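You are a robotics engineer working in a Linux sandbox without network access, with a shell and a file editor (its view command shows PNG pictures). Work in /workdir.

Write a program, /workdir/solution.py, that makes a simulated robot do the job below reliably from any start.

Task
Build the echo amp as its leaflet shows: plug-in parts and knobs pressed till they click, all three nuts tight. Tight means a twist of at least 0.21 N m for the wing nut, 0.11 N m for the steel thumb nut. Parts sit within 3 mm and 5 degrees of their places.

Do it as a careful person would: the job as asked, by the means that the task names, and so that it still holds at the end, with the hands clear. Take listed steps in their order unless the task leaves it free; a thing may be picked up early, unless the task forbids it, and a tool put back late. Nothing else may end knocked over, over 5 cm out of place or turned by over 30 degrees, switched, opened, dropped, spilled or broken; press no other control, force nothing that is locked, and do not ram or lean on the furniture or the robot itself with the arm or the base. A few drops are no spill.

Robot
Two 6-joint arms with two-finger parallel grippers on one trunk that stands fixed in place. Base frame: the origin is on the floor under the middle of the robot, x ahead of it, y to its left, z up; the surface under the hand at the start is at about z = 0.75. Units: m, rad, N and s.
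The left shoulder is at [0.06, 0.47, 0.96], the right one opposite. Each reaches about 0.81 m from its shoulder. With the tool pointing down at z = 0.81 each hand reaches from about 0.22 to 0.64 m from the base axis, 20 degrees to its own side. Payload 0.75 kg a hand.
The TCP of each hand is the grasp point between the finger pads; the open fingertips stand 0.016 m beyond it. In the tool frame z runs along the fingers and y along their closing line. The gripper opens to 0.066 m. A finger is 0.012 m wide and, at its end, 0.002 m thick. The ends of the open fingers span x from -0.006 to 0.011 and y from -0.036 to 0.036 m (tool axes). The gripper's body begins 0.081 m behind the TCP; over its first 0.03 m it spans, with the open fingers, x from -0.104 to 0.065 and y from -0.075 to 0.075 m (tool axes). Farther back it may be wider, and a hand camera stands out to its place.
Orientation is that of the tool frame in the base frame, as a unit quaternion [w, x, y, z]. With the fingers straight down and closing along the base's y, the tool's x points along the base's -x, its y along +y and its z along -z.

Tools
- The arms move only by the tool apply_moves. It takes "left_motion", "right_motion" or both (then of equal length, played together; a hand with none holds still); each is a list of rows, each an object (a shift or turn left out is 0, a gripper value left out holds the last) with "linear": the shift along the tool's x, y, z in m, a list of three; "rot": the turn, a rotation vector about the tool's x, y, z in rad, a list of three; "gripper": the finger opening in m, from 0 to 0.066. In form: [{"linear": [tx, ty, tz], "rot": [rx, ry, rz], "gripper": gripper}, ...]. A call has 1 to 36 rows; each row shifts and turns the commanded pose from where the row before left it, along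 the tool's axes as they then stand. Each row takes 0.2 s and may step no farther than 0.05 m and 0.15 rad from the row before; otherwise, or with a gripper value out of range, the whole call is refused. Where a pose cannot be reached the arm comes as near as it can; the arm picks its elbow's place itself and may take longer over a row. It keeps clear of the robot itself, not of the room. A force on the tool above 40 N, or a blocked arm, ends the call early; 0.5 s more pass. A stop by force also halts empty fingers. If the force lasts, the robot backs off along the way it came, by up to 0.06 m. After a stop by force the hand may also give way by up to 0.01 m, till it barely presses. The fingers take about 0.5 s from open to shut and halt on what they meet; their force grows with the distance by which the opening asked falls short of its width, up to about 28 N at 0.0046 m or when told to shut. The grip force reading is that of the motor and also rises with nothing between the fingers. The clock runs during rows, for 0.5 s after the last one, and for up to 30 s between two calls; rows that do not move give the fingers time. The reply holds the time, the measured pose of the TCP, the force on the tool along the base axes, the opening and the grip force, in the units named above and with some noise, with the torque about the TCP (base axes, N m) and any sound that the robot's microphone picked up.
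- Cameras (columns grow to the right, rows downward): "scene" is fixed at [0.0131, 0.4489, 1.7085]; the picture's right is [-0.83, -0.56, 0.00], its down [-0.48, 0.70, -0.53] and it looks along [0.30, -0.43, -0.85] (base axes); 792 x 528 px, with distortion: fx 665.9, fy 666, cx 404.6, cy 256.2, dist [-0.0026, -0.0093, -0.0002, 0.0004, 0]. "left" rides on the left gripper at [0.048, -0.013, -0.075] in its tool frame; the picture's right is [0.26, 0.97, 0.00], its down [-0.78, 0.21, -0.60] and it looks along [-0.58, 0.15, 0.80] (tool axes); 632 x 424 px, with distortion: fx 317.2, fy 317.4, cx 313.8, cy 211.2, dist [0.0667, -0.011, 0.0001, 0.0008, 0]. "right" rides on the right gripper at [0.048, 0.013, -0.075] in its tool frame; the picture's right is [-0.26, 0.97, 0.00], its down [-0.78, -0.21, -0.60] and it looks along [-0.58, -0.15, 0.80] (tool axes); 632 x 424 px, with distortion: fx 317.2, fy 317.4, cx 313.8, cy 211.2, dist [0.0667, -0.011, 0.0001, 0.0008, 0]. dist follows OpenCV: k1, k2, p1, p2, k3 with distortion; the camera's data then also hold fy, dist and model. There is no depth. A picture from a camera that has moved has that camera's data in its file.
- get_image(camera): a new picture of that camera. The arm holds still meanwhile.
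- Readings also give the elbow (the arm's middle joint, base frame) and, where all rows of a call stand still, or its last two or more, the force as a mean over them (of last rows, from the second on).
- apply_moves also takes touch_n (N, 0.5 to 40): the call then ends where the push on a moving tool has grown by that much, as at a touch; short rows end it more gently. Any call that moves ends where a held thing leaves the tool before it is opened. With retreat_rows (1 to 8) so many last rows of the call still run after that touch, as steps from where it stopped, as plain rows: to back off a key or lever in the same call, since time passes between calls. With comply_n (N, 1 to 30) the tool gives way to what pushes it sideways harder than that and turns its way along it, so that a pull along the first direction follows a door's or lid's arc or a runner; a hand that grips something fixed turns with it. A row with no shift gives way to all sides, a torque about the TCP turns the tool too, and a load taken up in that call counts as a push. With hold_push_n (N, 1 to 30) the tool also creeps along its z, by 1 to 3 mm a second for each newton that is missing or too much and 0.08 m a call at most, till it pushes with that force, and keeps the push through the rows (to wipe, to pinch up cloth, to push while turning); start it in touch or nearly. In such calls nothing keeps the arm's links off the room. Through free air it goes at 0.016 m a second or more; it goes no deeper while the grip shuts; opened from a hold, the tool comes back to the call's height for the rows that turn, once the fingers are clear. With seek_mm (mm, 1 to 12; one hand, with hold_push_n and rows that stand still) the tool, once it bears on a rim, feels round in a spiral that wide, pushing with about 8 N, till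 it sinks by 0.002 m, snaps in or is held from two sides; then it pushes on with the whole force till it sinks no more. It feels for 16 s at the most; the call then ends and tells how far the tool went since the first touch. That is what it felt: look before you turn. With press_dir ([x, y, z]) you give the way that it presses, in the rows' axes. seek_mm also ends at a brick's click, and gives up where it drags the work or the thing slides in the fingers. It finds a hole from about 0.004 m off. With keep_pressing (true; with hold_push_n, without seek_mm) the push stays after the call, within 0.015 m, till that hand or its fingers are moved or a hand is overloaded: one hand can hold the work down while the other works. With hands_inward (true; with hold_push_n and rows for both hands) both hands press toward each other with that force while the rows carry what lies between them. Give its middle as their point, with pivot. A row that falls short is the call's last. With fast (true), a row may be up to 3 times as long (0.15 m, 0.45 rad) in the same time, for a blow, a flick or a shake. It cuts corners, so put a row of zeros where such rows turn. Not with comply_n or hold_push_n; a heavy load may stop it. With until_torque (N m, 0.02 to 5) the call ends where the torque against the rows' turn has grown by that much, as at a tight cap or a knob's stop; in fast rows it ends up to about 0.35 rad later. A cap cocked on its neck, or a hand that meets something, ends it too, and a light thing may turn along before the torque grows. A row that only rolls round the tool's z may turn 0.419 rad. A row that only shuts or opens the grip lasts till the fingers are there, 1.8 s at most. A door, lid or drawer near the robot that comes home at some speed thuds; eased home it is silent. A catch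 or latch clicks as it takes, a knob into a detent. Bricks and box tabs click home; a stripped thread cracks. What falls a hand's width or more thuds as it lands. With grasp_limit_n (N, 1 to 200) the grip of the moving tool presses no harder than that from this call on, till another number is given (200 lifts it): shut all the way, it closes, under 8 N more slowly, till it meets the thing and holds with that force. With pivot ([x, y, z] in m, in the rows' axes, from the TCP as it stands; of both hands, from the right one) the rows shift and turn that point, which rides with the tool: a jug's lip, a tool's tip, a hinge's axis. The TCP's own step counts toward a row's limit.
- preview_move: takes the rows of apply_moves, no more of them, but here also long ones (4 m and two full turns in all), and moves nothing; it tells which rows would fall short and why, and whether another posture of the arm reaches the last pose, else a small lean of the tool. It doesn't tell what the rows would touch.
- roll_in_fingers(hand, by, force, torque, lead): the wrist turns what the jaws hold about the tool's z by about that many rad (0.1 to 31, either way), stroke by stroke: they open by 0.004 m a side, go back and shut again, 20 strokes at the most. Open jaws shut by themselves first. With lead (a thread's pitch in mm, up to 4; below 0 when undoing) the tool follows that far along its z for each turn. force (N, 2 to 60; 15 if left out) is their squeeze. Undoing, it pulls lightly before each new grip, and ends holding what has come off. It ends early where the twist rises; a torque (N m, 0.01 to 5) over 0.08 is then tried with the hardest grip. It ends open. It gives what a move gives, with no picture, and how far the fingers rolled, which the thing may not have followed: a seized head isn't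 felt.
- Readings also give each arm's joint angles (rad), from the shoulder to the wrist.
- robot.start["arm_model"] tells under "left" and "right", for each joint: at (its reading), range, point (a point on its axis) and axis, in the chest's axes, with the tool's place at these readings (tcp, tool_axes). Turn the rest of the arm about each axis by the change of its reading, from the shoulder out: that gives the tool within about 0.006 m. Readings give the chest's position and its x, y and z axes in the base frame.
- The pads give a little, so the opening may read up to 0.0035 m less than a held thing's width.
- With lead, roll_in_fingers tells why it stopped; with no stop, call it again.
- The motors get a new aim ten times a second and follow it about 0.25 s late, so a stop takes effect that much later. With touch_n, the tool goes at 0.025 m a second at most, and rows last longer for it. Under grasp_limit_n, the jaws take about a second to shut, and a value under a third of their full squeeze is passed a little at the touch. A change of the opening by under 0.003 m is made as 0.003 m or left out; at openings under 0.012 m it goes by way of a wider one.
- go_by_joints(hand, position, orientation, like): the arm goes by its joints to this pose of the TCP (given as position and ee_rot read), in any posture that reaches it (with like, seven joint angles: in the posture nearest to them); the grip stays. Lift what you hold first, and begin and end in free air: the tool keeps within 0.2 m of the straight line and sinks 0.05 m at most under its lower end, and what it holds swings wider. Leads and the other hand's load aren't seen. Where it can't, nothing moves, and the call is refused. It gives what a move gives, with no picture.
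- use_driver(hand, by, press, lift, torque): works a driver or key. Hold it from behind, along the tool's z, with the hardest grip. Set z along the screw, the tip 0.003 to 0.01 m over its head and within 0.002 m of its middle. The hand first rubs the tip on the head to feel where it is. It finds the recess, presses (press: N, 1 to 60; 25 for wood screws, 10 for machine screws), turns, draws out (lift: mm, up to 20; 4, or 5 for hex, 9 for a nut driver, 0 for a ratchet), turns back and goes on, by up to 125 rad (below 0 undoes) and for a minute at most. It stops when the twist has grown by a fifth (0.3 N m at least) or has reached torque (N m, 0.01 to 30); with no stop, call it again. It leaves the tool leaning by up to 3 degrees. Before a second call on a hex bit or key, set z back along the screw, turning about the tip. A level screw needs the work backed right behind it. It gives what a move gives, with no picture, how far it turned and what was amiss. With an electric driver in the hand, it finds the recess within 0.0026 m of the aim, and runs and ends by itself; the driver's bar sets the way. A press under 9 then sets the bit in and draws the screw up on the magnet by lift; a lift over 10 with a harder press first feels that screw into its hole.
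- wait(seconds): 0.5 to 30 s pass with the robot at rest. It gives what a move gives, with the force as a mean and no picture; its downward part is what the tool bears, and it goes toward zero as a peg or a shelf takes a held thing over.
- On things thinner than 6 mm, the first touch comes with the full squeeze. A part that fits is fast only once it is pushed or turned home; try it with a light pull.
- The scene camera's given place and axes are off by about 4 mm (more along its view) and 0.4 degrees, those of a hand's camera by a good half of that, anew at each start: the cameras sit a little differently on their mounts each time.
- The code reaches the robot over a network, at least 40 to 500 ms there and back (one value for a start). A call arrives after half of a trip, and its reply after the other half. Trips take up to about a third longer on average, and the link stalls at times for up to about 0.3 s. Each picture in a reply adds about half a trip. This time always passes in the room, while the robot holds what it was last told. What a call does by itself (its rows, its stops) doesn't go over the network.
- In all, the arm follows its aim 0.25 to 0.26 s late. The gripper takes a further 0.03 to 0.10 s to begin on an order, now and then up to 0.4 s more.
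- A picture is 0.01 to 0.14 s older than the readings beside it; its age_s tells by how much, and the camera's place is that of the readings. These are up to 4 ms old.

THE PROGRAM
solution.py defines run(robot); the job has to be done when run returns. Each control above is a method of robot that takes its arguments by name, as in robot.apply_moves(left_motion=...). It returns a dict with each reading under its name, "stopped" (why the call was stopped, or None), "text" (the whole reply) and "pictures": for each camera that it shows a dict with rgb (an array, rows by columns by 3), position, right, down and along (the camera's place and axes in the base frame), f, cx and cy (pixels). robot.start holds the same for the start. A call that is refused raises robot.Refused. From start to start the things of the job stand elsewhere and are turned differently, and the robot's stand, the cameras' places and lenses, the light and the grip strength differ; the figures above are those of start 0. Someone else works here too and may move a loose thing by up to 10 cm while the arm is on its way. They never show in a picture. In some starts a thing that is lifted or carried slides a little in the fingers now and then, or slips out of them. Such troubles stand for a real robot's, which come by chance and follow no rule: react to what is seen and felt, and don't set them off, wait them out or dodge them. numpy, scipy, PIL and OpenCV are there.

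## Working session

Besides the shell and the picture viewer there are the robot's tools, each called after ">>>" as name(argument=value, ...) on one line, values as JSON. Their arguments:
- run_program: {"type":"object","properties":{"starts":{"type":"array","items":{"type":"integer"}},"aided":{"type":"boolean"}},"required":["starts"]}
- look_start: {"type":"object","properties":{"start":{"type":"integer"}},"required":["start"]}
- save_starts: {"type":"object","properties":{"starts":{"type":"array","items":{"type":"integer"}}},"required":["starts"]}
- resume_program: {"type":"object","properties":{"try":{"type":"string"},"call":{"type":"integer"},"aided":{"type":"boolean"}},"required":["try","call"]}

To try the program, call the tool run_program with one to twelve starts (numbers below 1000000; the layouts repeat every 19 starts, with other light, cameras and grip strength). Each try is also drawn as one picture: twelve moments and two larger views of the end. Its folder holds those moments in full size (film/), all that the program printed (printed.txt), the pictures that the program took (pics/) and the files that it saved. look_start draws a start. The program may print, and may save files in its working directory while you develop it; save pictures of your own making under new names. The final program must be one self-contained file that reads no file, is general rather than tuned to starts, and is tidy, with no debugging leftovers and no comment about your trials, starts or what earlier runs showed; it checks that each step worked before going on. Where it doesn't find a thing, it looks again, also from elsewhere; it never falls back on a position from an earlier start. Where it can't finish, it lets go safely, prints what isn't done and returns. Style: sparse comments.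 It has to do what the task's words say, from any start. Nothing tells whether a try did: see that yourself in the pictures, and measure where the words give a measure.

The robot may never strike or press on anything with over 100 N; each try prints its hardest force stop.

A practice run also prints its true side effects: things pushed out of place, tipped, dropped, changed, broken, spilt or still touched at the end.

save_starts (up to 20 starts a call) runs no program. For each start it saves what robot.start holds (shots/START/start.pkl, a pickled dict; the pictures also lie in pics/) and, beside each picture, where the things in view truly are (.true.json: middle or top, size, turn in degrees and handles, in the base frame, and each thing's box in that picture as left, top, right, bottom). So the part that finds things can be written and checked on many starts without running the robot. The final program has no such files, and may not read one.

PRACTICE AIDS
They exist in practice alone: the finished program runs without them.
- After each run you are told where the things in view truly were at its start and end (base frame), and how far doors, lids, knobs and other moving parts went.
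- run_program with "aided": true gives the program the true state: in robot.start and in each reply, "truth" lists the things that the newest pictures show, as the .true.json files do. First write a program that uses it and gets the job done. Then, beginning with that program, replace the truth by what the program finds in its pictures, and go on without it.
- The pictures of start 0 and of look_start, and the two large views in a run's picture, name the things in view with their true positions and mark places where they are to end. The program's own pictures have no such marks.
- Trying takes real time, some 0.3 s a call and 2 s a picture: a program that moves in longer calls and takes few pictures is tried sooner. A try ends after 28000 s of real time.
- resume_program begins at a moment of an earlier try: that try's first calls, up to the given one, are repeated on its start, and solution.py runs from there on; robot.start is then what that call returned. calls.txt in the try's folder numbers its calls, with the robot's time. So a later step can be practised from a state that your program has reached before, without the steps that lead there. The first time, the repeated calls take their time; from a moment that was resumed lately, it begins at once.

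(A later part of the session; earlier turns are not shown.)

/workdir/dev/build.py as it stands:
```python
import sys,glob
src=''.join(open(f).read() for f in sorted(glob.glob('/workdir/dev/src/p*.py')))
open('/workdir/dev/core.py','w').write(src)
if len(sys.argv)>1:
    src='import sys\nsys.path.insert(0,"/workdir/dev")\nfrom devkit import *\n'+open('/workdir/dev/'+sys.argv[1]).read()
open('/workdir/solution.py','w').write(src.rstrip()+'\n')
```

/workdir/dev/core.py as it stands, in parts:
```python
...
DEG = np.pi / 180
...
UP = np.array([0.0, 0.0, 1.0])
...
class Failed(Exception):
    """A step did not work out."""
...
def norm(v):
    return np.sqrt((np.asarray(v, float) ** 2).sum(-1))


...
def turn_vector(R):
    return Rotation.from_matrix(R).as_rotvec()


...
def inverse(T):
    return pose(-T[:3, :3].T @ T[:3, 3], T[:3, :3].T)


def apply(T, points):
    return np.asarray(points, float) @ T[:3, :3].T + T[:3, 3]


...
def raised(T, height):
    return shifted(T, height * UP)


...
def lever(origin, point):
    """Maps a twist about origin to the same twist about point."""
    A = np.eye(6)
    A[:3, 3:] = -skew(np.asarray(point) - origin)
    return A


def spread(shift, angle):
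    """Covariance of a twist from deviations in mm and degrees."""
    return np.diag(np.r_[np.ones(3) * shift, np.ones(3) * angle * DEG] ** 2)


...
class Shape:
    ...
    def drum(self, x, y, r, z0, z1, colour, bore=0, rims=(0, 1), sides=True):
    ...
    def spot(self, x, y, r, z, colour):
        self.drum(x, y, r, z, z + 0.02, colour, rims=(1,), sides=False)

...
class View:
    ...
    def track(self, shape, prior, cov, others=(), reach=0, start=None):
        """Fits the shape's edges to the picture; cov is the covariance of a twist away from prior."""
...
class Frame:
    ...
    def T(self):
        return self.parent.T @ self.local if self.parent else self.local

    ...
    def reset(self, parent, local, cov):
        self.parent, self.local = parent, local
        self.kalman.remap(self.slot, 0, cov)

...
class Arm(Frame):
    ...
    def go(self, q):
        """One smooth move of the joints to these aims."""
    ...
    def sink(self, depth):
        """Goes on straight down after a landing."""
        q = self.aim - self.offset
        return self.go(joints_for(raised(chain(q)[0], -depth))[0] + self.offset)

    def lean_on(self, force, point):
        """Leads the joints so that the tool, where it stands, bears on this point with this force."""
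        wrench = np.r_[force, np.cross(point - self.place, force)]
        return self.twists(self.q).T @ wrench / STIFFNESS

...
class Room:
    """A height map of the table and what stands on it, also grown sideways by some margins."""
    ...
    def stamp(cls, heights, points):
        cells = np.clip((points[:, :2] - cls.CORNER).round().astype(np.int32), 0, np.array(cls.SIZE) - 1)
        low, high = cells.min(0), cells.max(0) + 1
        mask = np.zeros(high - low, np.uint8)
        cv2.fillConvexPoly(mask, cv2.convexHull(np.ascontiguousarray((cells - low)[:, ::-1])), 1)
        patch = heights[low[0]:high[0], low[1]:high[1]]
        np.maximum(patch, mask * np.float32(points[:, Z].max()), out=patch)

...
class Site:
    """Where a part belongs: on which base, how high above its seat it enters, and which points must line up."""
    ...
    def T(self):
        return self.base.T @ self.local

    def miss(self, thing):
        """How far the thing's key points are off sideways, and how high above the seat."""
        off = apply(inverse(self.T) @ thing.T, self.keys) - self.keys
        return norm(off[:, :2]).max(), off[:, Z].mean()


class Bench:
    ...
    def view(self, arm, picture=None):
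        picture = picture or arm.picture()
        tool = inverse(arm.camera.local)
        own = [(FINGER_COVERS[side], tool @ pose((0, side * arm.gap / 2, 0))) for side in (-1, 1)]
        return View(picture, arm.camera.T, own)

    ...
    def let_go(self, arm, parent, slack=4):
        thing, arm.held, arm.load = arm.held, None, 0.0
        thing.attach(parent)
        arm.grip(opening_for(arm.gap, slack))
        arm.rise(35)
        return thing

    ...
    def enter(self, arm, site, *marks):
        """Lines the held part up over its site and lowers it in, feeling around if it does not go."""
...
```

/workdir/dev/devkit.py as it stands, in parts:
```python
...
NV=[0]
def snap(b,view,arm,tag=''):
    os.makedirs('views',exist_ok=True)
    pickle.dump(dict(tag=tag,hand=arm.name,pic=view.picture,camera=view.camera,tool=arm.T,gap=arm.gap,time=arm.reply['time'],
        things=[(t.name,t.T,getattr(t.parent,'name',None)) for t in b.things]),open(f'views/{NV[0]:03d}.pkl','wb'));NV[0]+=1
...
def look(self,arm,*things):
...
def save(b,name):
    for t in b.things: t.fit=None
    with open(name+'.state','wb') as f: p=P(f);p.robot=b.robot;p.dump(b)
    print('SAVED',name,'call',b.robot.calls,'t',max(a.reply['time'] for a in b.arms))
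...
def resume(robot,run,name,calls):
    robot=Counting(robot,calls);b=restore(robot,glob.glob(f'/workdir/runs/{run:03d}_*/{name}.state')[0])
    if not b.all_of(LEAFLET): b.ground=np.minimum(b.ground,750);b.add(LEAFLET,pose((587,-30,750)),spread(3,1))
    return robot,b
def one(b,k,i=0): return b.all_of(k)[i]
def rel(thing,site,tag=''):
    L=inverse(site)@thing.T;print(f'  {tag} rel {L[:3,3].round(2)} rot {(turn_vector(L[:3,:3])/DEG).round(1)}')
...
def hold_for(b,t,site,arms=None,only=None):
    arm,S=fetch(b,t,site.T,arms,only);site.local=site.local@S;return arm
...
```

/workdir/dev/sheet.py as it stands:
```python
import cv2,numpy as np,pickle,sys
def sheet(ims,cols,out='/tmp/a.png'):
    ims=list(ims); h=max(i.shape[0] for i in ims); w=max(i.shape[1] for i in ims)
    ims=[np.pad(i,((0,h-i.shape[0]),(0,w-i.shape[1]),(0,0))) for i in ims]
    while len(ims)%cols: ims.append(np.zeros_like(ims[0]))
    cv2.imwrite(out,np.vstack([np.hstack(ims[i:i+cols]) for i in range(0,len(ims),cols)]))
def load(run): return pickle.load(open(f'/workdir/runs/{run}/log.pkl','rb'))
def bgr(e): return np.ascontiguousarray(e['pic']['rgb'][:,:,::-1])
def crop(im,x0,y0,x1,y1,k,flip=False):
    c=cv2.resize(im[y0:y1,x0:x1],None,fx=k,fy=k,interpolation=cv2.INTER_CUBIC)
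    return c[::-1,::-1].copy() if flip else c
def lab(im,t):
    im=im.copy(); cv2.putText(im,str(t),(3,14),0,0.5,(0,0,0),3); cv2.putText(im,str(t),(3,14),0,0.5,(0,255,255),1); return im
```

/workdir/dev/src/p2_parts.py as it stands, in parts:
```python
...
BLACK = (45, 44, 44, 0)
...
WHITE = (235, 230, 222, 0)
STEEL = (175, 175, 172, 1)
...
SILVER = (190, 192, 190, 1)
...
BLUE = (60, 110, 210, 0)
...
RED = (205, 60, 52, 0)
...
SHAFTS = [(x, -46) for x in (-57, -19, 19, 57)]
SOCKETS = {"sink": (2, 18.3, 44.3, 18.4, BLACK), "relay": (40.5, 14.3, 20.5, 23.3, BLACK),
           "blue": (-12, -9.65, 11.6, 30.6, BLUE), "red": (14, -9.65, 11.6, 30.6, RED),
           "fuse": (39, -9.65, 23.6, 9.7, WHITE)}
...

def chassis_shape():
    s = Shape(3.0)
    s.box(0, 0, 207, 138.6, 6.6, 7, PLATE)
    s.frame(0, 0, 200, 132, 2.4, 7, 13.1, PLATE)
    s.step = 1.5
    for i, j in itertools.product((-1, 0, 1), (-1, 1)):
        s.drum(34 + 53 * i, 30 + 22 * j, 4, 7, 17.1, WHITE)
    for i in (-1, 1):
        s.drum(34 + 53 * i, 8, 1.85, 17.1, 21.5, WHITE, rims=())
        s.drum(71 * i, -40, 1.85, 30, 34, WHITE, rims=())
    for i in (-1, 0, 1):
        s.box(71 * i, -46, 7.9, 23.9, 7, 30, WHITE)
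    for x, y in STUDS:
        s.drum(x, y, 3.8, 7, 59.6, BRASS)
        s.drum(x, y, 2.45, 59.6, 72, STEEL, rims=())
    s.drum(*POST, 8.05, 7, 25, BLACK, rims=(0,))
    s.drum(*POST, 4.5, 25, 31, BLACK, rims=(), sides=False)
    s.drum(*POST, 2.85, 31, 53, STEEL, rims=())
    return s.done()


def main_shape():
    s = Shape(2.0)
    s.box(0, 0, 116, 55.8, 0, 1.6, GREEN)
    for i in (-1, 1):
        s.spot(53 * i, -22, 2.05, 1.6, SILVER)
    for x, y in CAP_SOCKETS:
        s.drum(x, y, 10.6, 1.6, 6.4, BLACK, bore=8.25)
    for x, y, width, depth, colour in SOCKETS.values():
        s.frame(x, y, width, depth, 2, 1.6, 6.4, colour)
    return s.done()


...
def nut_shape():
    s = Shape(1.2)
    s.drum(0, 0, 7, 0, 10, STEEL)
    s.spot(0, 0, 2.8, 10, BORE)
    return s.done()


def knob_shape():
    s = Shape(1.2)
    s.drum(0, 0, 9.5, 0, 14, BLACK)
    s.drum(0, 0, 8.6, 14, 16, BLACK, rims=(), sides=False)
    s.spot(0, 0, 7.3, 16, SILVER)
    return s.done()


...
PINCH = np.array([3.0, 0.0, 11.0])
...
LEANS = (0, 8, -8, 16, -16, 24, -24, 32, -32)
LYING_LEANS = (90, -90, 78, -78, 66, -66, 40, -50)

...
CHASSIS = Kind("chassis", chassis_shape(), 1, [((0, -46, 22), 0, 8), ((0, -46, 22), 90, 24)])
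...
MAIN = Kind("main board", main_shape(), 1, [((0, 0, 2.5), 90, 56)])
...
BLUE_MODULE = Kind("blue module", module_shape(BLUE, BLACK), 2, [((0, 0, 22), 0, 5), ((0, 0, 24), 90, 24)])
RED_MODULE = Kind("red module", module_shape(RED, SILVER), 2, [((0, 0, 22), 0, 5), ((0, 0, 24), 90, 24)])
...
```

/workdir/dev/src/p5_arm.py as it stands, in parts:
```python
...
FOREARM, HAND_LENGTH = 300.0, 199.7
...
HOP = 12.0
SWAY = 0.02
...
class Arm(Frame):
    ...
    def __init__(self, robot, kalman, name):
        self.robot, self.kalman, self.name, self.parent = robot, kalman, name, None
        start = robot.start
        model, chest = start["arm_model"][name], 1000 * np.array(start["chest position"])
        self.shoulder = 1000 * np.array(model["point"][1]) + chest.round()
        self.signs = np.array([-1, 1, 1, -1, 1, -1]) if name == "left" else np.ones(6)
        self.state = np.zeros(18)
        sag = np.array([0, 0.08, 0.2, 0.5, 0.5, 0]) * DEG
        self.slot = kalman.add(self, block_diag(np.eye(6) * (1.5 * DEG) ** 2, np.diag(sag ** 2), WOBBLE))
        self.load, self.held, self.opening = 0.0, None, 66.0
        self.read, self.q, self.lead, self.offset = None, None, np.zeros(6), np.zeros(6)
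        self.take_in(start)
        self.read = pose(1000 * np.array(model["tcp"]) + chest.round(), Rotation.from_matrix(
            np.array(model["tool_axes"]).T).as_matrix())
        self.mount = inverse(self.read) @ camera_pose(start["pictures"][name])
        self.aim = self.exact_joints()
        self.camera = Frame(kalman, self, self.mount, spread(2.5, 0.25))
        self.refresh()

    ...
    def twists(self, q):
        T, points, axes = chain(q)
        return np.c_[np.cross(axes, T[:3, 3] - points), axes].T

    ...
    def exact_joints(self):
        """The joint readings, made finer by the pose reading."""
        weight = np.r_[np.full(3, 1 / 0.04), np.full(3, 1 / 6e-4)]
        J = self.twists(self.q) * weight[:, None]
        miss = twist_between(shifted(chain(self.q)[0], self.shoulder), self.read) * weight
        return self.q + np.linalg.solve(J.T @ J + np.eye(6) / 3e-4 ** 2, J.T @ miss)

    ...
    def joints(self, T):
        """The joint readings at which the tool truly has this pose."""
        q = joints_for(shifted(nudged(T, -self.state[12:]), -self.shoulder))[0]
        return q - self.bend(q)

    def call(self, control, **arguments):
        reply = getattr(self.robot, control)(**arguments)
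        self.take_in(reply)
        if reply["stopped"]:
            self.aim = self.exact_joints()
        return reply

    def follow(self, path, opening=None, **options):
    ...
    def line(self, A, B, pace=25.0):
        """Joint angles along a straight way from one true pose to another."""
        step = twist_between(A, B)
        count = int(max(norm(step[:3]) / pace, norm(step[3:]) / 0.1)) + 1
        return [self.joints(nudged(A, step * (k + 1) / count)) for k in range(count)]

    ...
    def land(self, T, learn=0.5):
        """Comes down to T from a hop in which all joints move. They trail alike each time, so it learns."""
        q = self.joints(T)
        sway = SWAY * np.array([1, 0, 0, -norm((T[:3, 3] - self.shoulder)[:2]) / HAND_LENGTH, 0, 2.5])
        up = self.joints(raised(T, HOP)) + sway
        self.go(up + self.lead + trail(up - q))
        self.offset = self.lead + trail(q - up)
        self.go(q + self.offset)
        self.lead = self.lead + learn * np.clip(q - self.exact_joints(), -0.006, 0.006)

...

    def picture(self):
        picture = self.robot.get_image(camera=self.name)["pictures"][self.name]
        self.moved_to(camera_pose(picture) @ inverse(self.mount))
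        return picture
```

View /tmp/a.png

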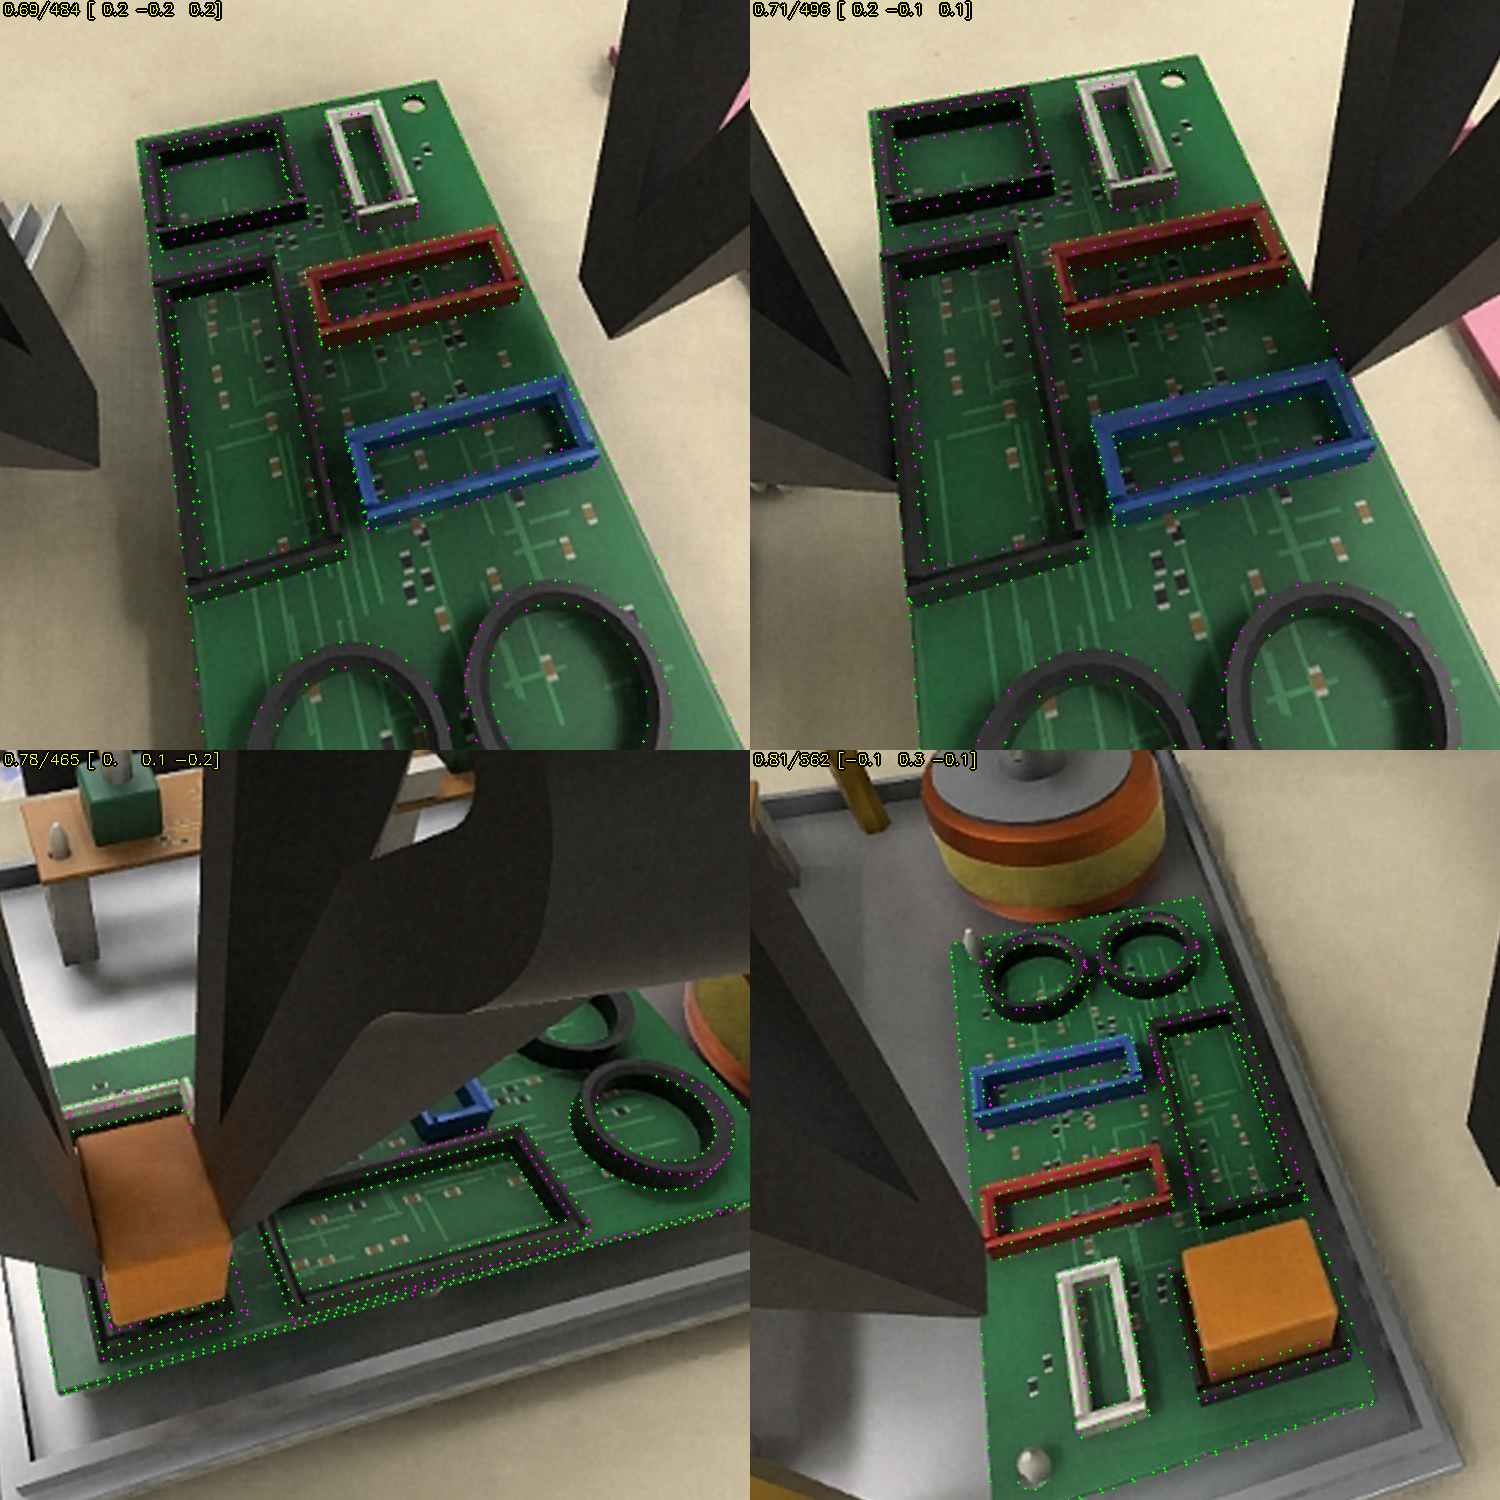

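```bash
cd /workdir/dev; python3 - <<'EOF'
import re
s=open('src/p2_parts.py').read()
a=s.index('SOCKETS = {');b=s.index('def chassis_shape')
s=s[:a]+'''SOCKETS = {"sink": (2, 18, 44.6, 18.6, BLACK), "relay": (41, 14, 19.6, 23.5, BLACK),
           "blue": (-12, -10, 11.5, 30.5, BLUE), "red": (14, -10, 11.5, 30.5, RED),
           "fuse": (39, -10, 23.6, 9.7, WHITE)}
CAP_SOCKETS = [(-40, 13), (-40, -11)]


'''+s[b:]
s=s.replace('s.spot(53 * i, -22, 2.05, 1.6, SILVER)','s.spot(53 * i, -22, 2.2, 1.6, SILVER)')
s=s.replace('10.6, 1.6, 6.4, BLACK','10.55, 1.6, 6.25, BLACK').replace('2, 1.6, 6.4, colour','1.95, 1.6, 6.25, colour')
s=s.replace('''    s.drum(0, 0, 9.5, 0, 14, BLACK)
    s.drum(0, 0, 8.6, 14, 16, BLACK, rims=(), sides=False)
    s.spot(0, 0, 7.3, 16, SILVER)''','''    s.drum(0, 0, 9.5, 0, 14.8, BLACK)
    s.drum(0, 0, 8.6, 14.8, 16, BLACK, rims=(), sides=False)
    s.spot(0, 0, 7.55, 16, SILVER)''')
s=s.replace('s.drum(0, 0, 7, 0, 10, STEEL)','s.drum(0, 0, 6.95, 0, 10, STEEL)')
open('src/p2_parts.py','w').write(s)
EOF
cat >> devkit.py <<'EOF'
def true_rel(b,arm,base,site,tag=''):
    v=b.view(arm);out=''
    others=lambda t:[(o.shape,o.T) for o in b.things if o is not t and o is not arm.held]
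    f=v.track(base.shape,base.T,spread(3,1.5),others(base)+([(arm.held.shape,arm.held.T)] if arm.held else []),15);D=base.T@inverse(f.T)
    if arm.held:
        g=v.track(arm.held.shape,arm.held.T,spread(2,3),others(base)+[(base.shape,f.T)],12);L=inverse(site)@D@g.T
        out=f'part {L[:3,3].round(1)} {(turn_vector(L[:3,:3])/DEG).round(1)} ({g.share:.2f})'
    print(f'   v{NV[0]}',tag,'pinch read',apply(inverse(site)@arm.T,PINCH).round(1),'seen',apply(inverse(site)@D@arm.T,PINCH).round(1),f'({f.share:.2f})',out,'F',arm.force);snap(b,v,arm)
def wall(b,x): Room.stamp(b.ground,np.array([(xx,y,1500) for xx in (x,950) for y in (-900,800)]))
EOF
cat > e11.py <<'EOF'
def run(robot):
    robot,b=resume(robot,26,'orbits',451);L,R=b.arms;ch=one(b,CHASSIS);main=one(b,MAIN);wall(b,695)
    for k,n in((BLUE_MODULE,'blue'),(RED_MODULE,'red')):
        s=Site(k,main,(*SOCKETS[n][:2],1.6),4.8);t=one(b,k);arm=hold_for(b,t,s,only=lambda g:k.widths[g]<10);b.enter(arm,s,ch)
        arm.sink(s.miss(t)[1]+.5);q=arm.aim.copy();p=t.place
        true_rel(b,arm,main,s.T,0)
        for f in (4,8,11,14,17,20,23):
            r=arm.go(q+arm.lean_on(-f*UP,p));true_rel(b,arm,main,s.T,f)
            if 'snap' in r['text'] or r['stopped']: break
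        arm.go(q);true_rel(b,arm,main,s.T,0)
        for f in (-6,-10):
            r=arm.go(q+arm.lean_on(-f*UP,p));true_rel(b,arm,main,s.T,f)
        arm.go(q)
        b.let_go(arm,main,3);t.reset(main,s.local,spread(1,1));b.look(arm,main,ch,t);rel(t,s.T,'left');save(b,n)
EOF
python3 build.py e11.py
```

```text
(no output)
```

>>> resume_program(try="026_start0", call=451)

```text
start 0: the program ran to its end; ended at 690 s after 82 calls; force stops 1, the hardest at 40 N; side effects: none; picture: runs/027_start0/film.png
truly, at the start (base frame, m): amplifier chassis middle [0.466, -0.03, 0.786], turned -88.0 degrees; ring transformer middle [0.346, 0.15, 0.763], turned -51.0 degrees; clamp disc middle [0.307, -0.032, 0.754], turned -39.0 degrees; main board middle [0.513, -0.228, 0.764], turned -90.0 degrees; tone board middle [0.512, -0.314, 0.772], turned 0.0 degrees; amplifier hood middle [0.488, 0.214, 0.795], turned 89.0 degrees; wing nut middle [0.394, 0.392, 0.757], turned -120.0 degrees; capacitor middle [0.454, -0.504, 0.758], turned 93.0 degrees; capacitor middle [0.373, -0.202, 0.758], turned 28.0 degrees; heat sink middle [0.578, -0.266, 0.757], turned -21.0 degrees; relay middle [0.313, -0.348, 0.758], turned 6.0 degrees; blue player module middle [0.311, -0.207, 0.769], turned -108.0 degrees; red radio module middle [0.297, -0.25, 0.769], turned -108.0 degrees; flat fuse middle [0.597, -0.384, 0.753], turned 28.0 degrees; steel thumb nut middle [0.325, -0.513, 0.755], turned -107.0 degrees; steel thumb nut middle [0.387, -0.346, 0.755], turned -18.0 degrees
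truly, at the end (base frame, m): amplifier chassis middle [0.348, -0.014, 0.786], turned -88.0 degrees; ring transformer middle [0.376, 0.049, 0.77], turned -88.0 degrees; clamp disc middle [0.375, 0.049, 0.787], turned -18.0 degrees; main board middle [0.379, -0.047, 0.77], turned -88.0 degrees; tone board middle [0.303, -0.016, 0.802], turned -88.0 degrees; amplifier hood middle [0.488, 0.214, 0.795], turned 89.0 degrees; wing nut middle [0.376, 0.049, 0.798], turned -100.0 degrees; capacitor middle [0.373, -0.202, 0.758], turned 28.0 degrees; heat sink middle [0.578, -0.266, 0.757], turned -21.0 degrees; relay middle [0.395, -0.089, 0.777], turned -88.0 degrees; blue player module middle [0.369, -0.035, 0.784], turned -87.0 degrees; red radio module middle [0.37, -0.061, 0.784], turned -87.0 degrees; flat fuse middle [0.597, -0.384, 0.753], turned 28.0 degrees; steel thumb nut middle [0.325, -0.513, 0.755], turned -107.0 degrees; steel thumb nut middle [0.387, -0.346, 0.755], turned -18.0 degrees; amplifier knob middle [0.514, 0.354, 0.758], turned -56.0 degrees
inch read [ 0.8 -0.2 19.8] seen [ 0.3 -0.7 20.1] (0.76) part [-0.2 -0.8 -2.4] [ 0.4  0.1 -0.1] (0.72) F [ 5.7 10.4 19.5]
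   v10 0 pinch read [ 0.5 -0.6 20.3] seen [ 0.2 -0.5 20.1] (0.74) part [-0.2 -0.6 -2.7] [ 0.7 -0.2 -0.3] (0.72) F [-6.5 -8.4  2.3]
   v11 -6 pinch read [-0.7 -0.1 23.3] seen [ 0.3 -0.1 22.7] (0.60) part [-1.1  0.   0.6] [2.2 2.2 0.2] (0.69) F [ -8.5 -12.6  -0.7]
   v12 -10 pinch read [-0.9 -0.1 23.4] seen [ 0.2 -0.1 22.7] (0.58) part [-0.9 -0.1  0.6] [1.5 1.7 0. ] (0.69) F [-5.6 -8.9 -2.5]
  v13 r | main board ok 0.81/547 d=[ 0.4  0.1 -0.1] 0.1 | chassis ok 0.98/126 d=[ 0.   0.1 -0.1] 0.0 | blue module ok 0.61/99 d=[0.1 0.9 0.4] 2.1
  left rel [-0.89  0.11  0.43] rot [0.5 1.9 0.8]
SAVED blue call 492 t 654.9
FETCH red module 0.0 right 5 lean 0
  v14 r | red module NO 0.32/60 d=[0. 0. 0.] 0.0
  v15 r | red module NO 0.28/57 d=[ 0.  0. -0.] 0.0
  v16 r | red module ok 0.80/85 d=[-1.3  1.1  0.3] 1.7
  gap 4.7 in hand [ 0.64 -0.65 29.49] vs [ 3.  0. 33.]
  v17 r | main board ok 0.77/533 d=[ 0.2 -0.1  0.2] 0.1 | chassis ok 0.98/102 d=[0.1 0.1 0. ] 0.0 | red module ok 0.82/88 d=[0.5 0.  0.1] 0.6
  v18 r | main board ok 0.74/510 d=[-0.1  0.  -0. ] 0.1 | chassis ok 1.00/77 d=[-0.   0.1 -0. ] 0.0 | red module ok 0.72/75 d=[-0.1  0.2  0.3] 0.6
   enter 0 0 [0.58 7.47] [0.99 2.01]
   v19 0 pinch read [-0.3  0.5 17.4] seen [-0.  -0.5 17.5] (0.76) part [-0.8 -1.1  1.1] [ 1.5  1.1 -0.3] (0.76) F [-0.5  0.1  7.3]
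   v20 4 pinch read [-0.4  0.7 17.1] seen [-0.1 -0.4 17.3] (0.76) part [-0.7 -1.2  0.5] [1.5 0.8 0.1] (0.69) F [ 4.9  8.7 13.2]
   v21 8 pinch read [ 0.1  0.1 17.2] seen [ 0.2 -0.4 17.2] (0.74) part [-0.3 -0.8  1.2] [1.9 0.5 0.3] (0.75) F [-0.1  2.1 14.2]
    #522 go_by_joints t=682.9 stop=None ['heard: snap']
   v22 11 pinch read [ 0.1  0.2 16.2] seen [ 0.2 -0.6 16.3] (0.74) part [ 0.1 -1.1 -0.5] [ 2.4 -0.5  0.6] (0.81) F [ 7.8 11.  18.7]
   v23 0 pinch read [ 0.1  0.1 16.3] seen [ 0.2 -0.5 16.3] (0.76) part [ 0.1 -1.3 -0.4] [ 1.6 -0.3  0.6] (0.76) F [-6.7 -7.8  5.1]
   v24 -6 pinch read [-0.2  0.2 16.7] seen [ 0.2 -0.1 16.4] (0.73) part [ 0.1 -1.2 -0.2] [ 0.1 -0.3  0.6] (0.78) F [-7.  -9.3  1.6]
   v25 -10 pinch read [-1.3  0.4 17.9] seen [ 0.2  0.1 16.3] (0.76) part [ 0.2 -1.2 -0.3] [-0.6 -0.6  0.8] (0.77) F [-6.2 -6.5 -0.6]
  v26 r | main board ok 0.75/511 d=[0.2 0.6 0.1] 0.1 | chassis ok 0.93/108 d=[ 0.  -0.2  0. ] 0.0 | red module ok 0.65/115 d=[0.1 0.6 0. ] 1.0
  left rel [-0.56  0.1   0.04] rot [0.1 0.7 0.7]
SAVED red call 533 t 690.1
```

```bash
cd /workdir; head -20 runs/027_start0/printed.txt | cut -c1-200; python3 dev/show.py 27 c 0 1 2 14 15 16 9 11 13
```

```text
FETCH blue module 0.01 right 5 lean 0
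  v0 r | blue module ok 0.59/91 d=[-0.3 -0.1  0.1] 0.1
  v1 r | blue module ok 0.56/110 d=[-0.1 -0.2  0. ] 0.1
  v2 r | blue module ok 0.70/72 d=[-0.4  0.5  0.1] 0.9
  gap 4.7 in hand [ 2.09 -0.39 33.09] vs [ 3.  0. 33.]
  v3 r | main board ok 0.80/556 d=[-0.  -0.4  0.3] 0.1 | chassis ok 0.94/104 d=[0.1 0.3 0. ] 0.1 | blue module ok 0.88/92 d=[-0.   0.1 -0.3] 0.5
  v4 r | main board ok 0.75/505 d=[-0.2 -0.2 -0.2] 0.1 | chassis ok 0.96/74 d=[-0.   0.1 -0.1] 0.0 | blue module ok 0.75/80 d=[ 0.2  0.  -0.1] 0.3
   enter 0 1 [0.41 7.41] [0.67 0.96]
   v5 0 pinch read [ 0.6  0.3 21.3] seen [ 0.3 -0.5 21.5] (0.76) part [ 0.1 -0.8 -1. ] [ 0.5 -0.4  0.1] (0.72) F [2.4 3.7 3.8]
   v6 4 pinch read [ 0.4  0.1 21. ] seen [ 0.3 -0.6 21.1] (0.76) part [ 0.  -0.5 -1.5] [ 1.1 -0.4 -0.1] (0.72) F [ 6.2 10.4 12.4]
   v7 8 pinch read [ 0.7 -0.  21. ] seen [ 0.4 -0.7 21. ] (0.76) part [ 0.1 -0.8 -1.6] [ 0.5 -0.1 -0. ] (0.72) F [ 3.4  5.8 15. ]
   v8 11 pinch read [ 0.6 -0.3 20.9] seen [ 0.5 -1.  20.9] (0.78) part [ 0.1 -0.9 -1.7] [ 0.8 -0.  -0.2] (0.74) F [ 8.5 12.5 18.6]
    #481 go_by_joints t=647.1 stop=None ['heard: snap']
   v9 14 pinch read [ 0.8 -0.2 19.8] seen [ 0.3 -0.7 20.1] (0.76) part [-0.2 -0.8 -2.4] [ 0.4  0.1 -0.1] (0.72) F [ 5.7 10.4 19.5]
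   v10 0 pinch read [ 0.5 -0.6 20.3] seen [ 0.2 -0.5 20.1] (0.74) part [-0.2 -0.6 -2.7] [ 0.7 -0.2 -0.3] (0.72) F [-6.5 -8.4  2.3]
   v11 -6 pinch read [-0.7 -0.1 23.3] seen [ 0.3 -0.1 22.7] (0.60) part [-1.1  0.   0.6] [2.2 2.2 0.2] (0.69) F [ -8.5 -12.6  -0.7]
   v12 -10 pinch read [-0.9 -0.1 23.4] seen [ 0.2 -0.1 22.7] (0.58) part [-0.9 -0.1  0.6] [1.5 1.7 0. ] (0.69) F [-5.6 -8.9 -2.5]
  v13 r | main board ok 0.81/547 d=[ 0.4  0.1 -0.1] 0.1 | chassis ok 0.98/126 d=[ 0.   0.1 -0.1] 0.0 | blue module ok 0.61/99 d=[0.1 0.9 0.4] 2.1
  left rel [-0.89  0.11  0.43] rot [0.5 1.9 0.8]
SAVED blue call 492 t 654.9
```

View /tmp/a.png

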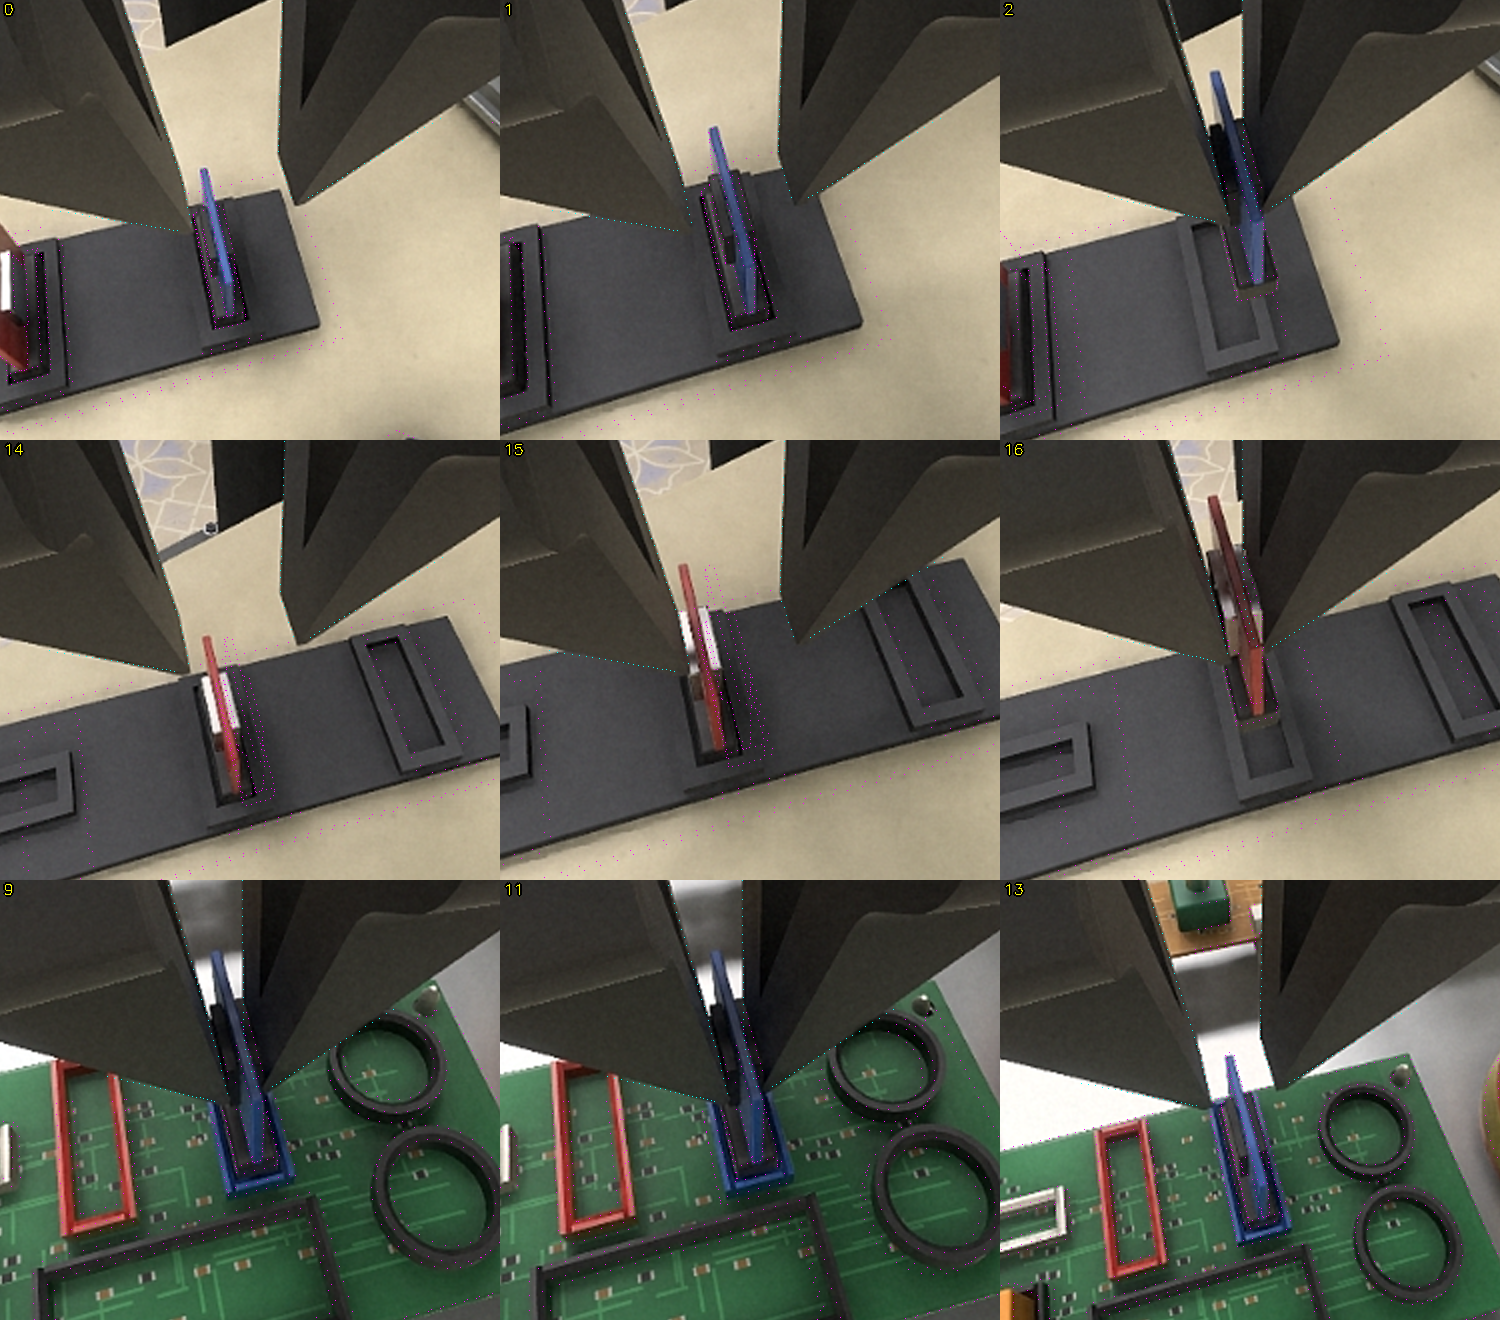

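```bash
cd /workdir/dev
python3 - <<'EOF'
s=open('src/p5_arm.py').read()
s=s.replace('''        sway = SWAY * np.array([1, 0, 0, -norm((T[:3, 3] - self.shoulder)[:2]) / HAND_LENGTH, 0, 2.5])
        up = self.joints(raised(T, HOP)) + sway
''','''        J = (lever(T[:3, 3], apply(T, PINCH)) @ self.twists(q))[:3]
        sway = np.r_[1, -np.linalg.solve(J[:, 1:4], J[:, 0]), 0, 2.5]
        up = self.joints(raised(T, HOP)) + SWAY * sway * min(1, 3.2 / np.abs(sway).max())
''')
s=s.replace('''        if reply["stopped"]:
            self.aim = self.exact_joints()
        return reply
''','''        self.heard += "".join(line for line in reply["text"].splitlines() if line.startswith("heard"))
        if reply["stopped"]:
            self.aim = self.exact_joints()
            if self.held and "left the tool" in reply["stopped"]:
                raise Failed(f"the {self.held.name} slipped out")
        return reply
''')
s=s.replace("self.load, self.held, self.opening = 0.0, None, 66.0","self.load, self.held, self.opening, self.heard = 0.0, None, 66.0, \"\"")
s=s.replace('''    def picture(self):''','''    def roll_lag(self):
        return (self.aim - self.exact_joints())[5]

    def picture(self):''')
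open('src/p5_arm.py','w').write(s)
s=open('src/p2_parts.py').read()
s=s.replace('LYING_LEANS = (90, -90, 78, -78, 66, -66, 40, -50)','LYING_LEANS = (90, -90, 78, -78, 66, -66, 42)')
open('src/p2_parts.py','w').write(s)
EOF
grep -rn "left the tool\|leaves the tool\|slipp" ../runs/*/printed.txt | cut -c1-260 | head -5
```

```text
../runs/017_start0/printed.txt:41:    #96 go_by_joints t=132.1 stop=stopped (left hand): the held thing left the tool; the commanded pose is now the measured one ['stopped (left hand): the held thing left the tool; the commanded pose is now the measured one']
```

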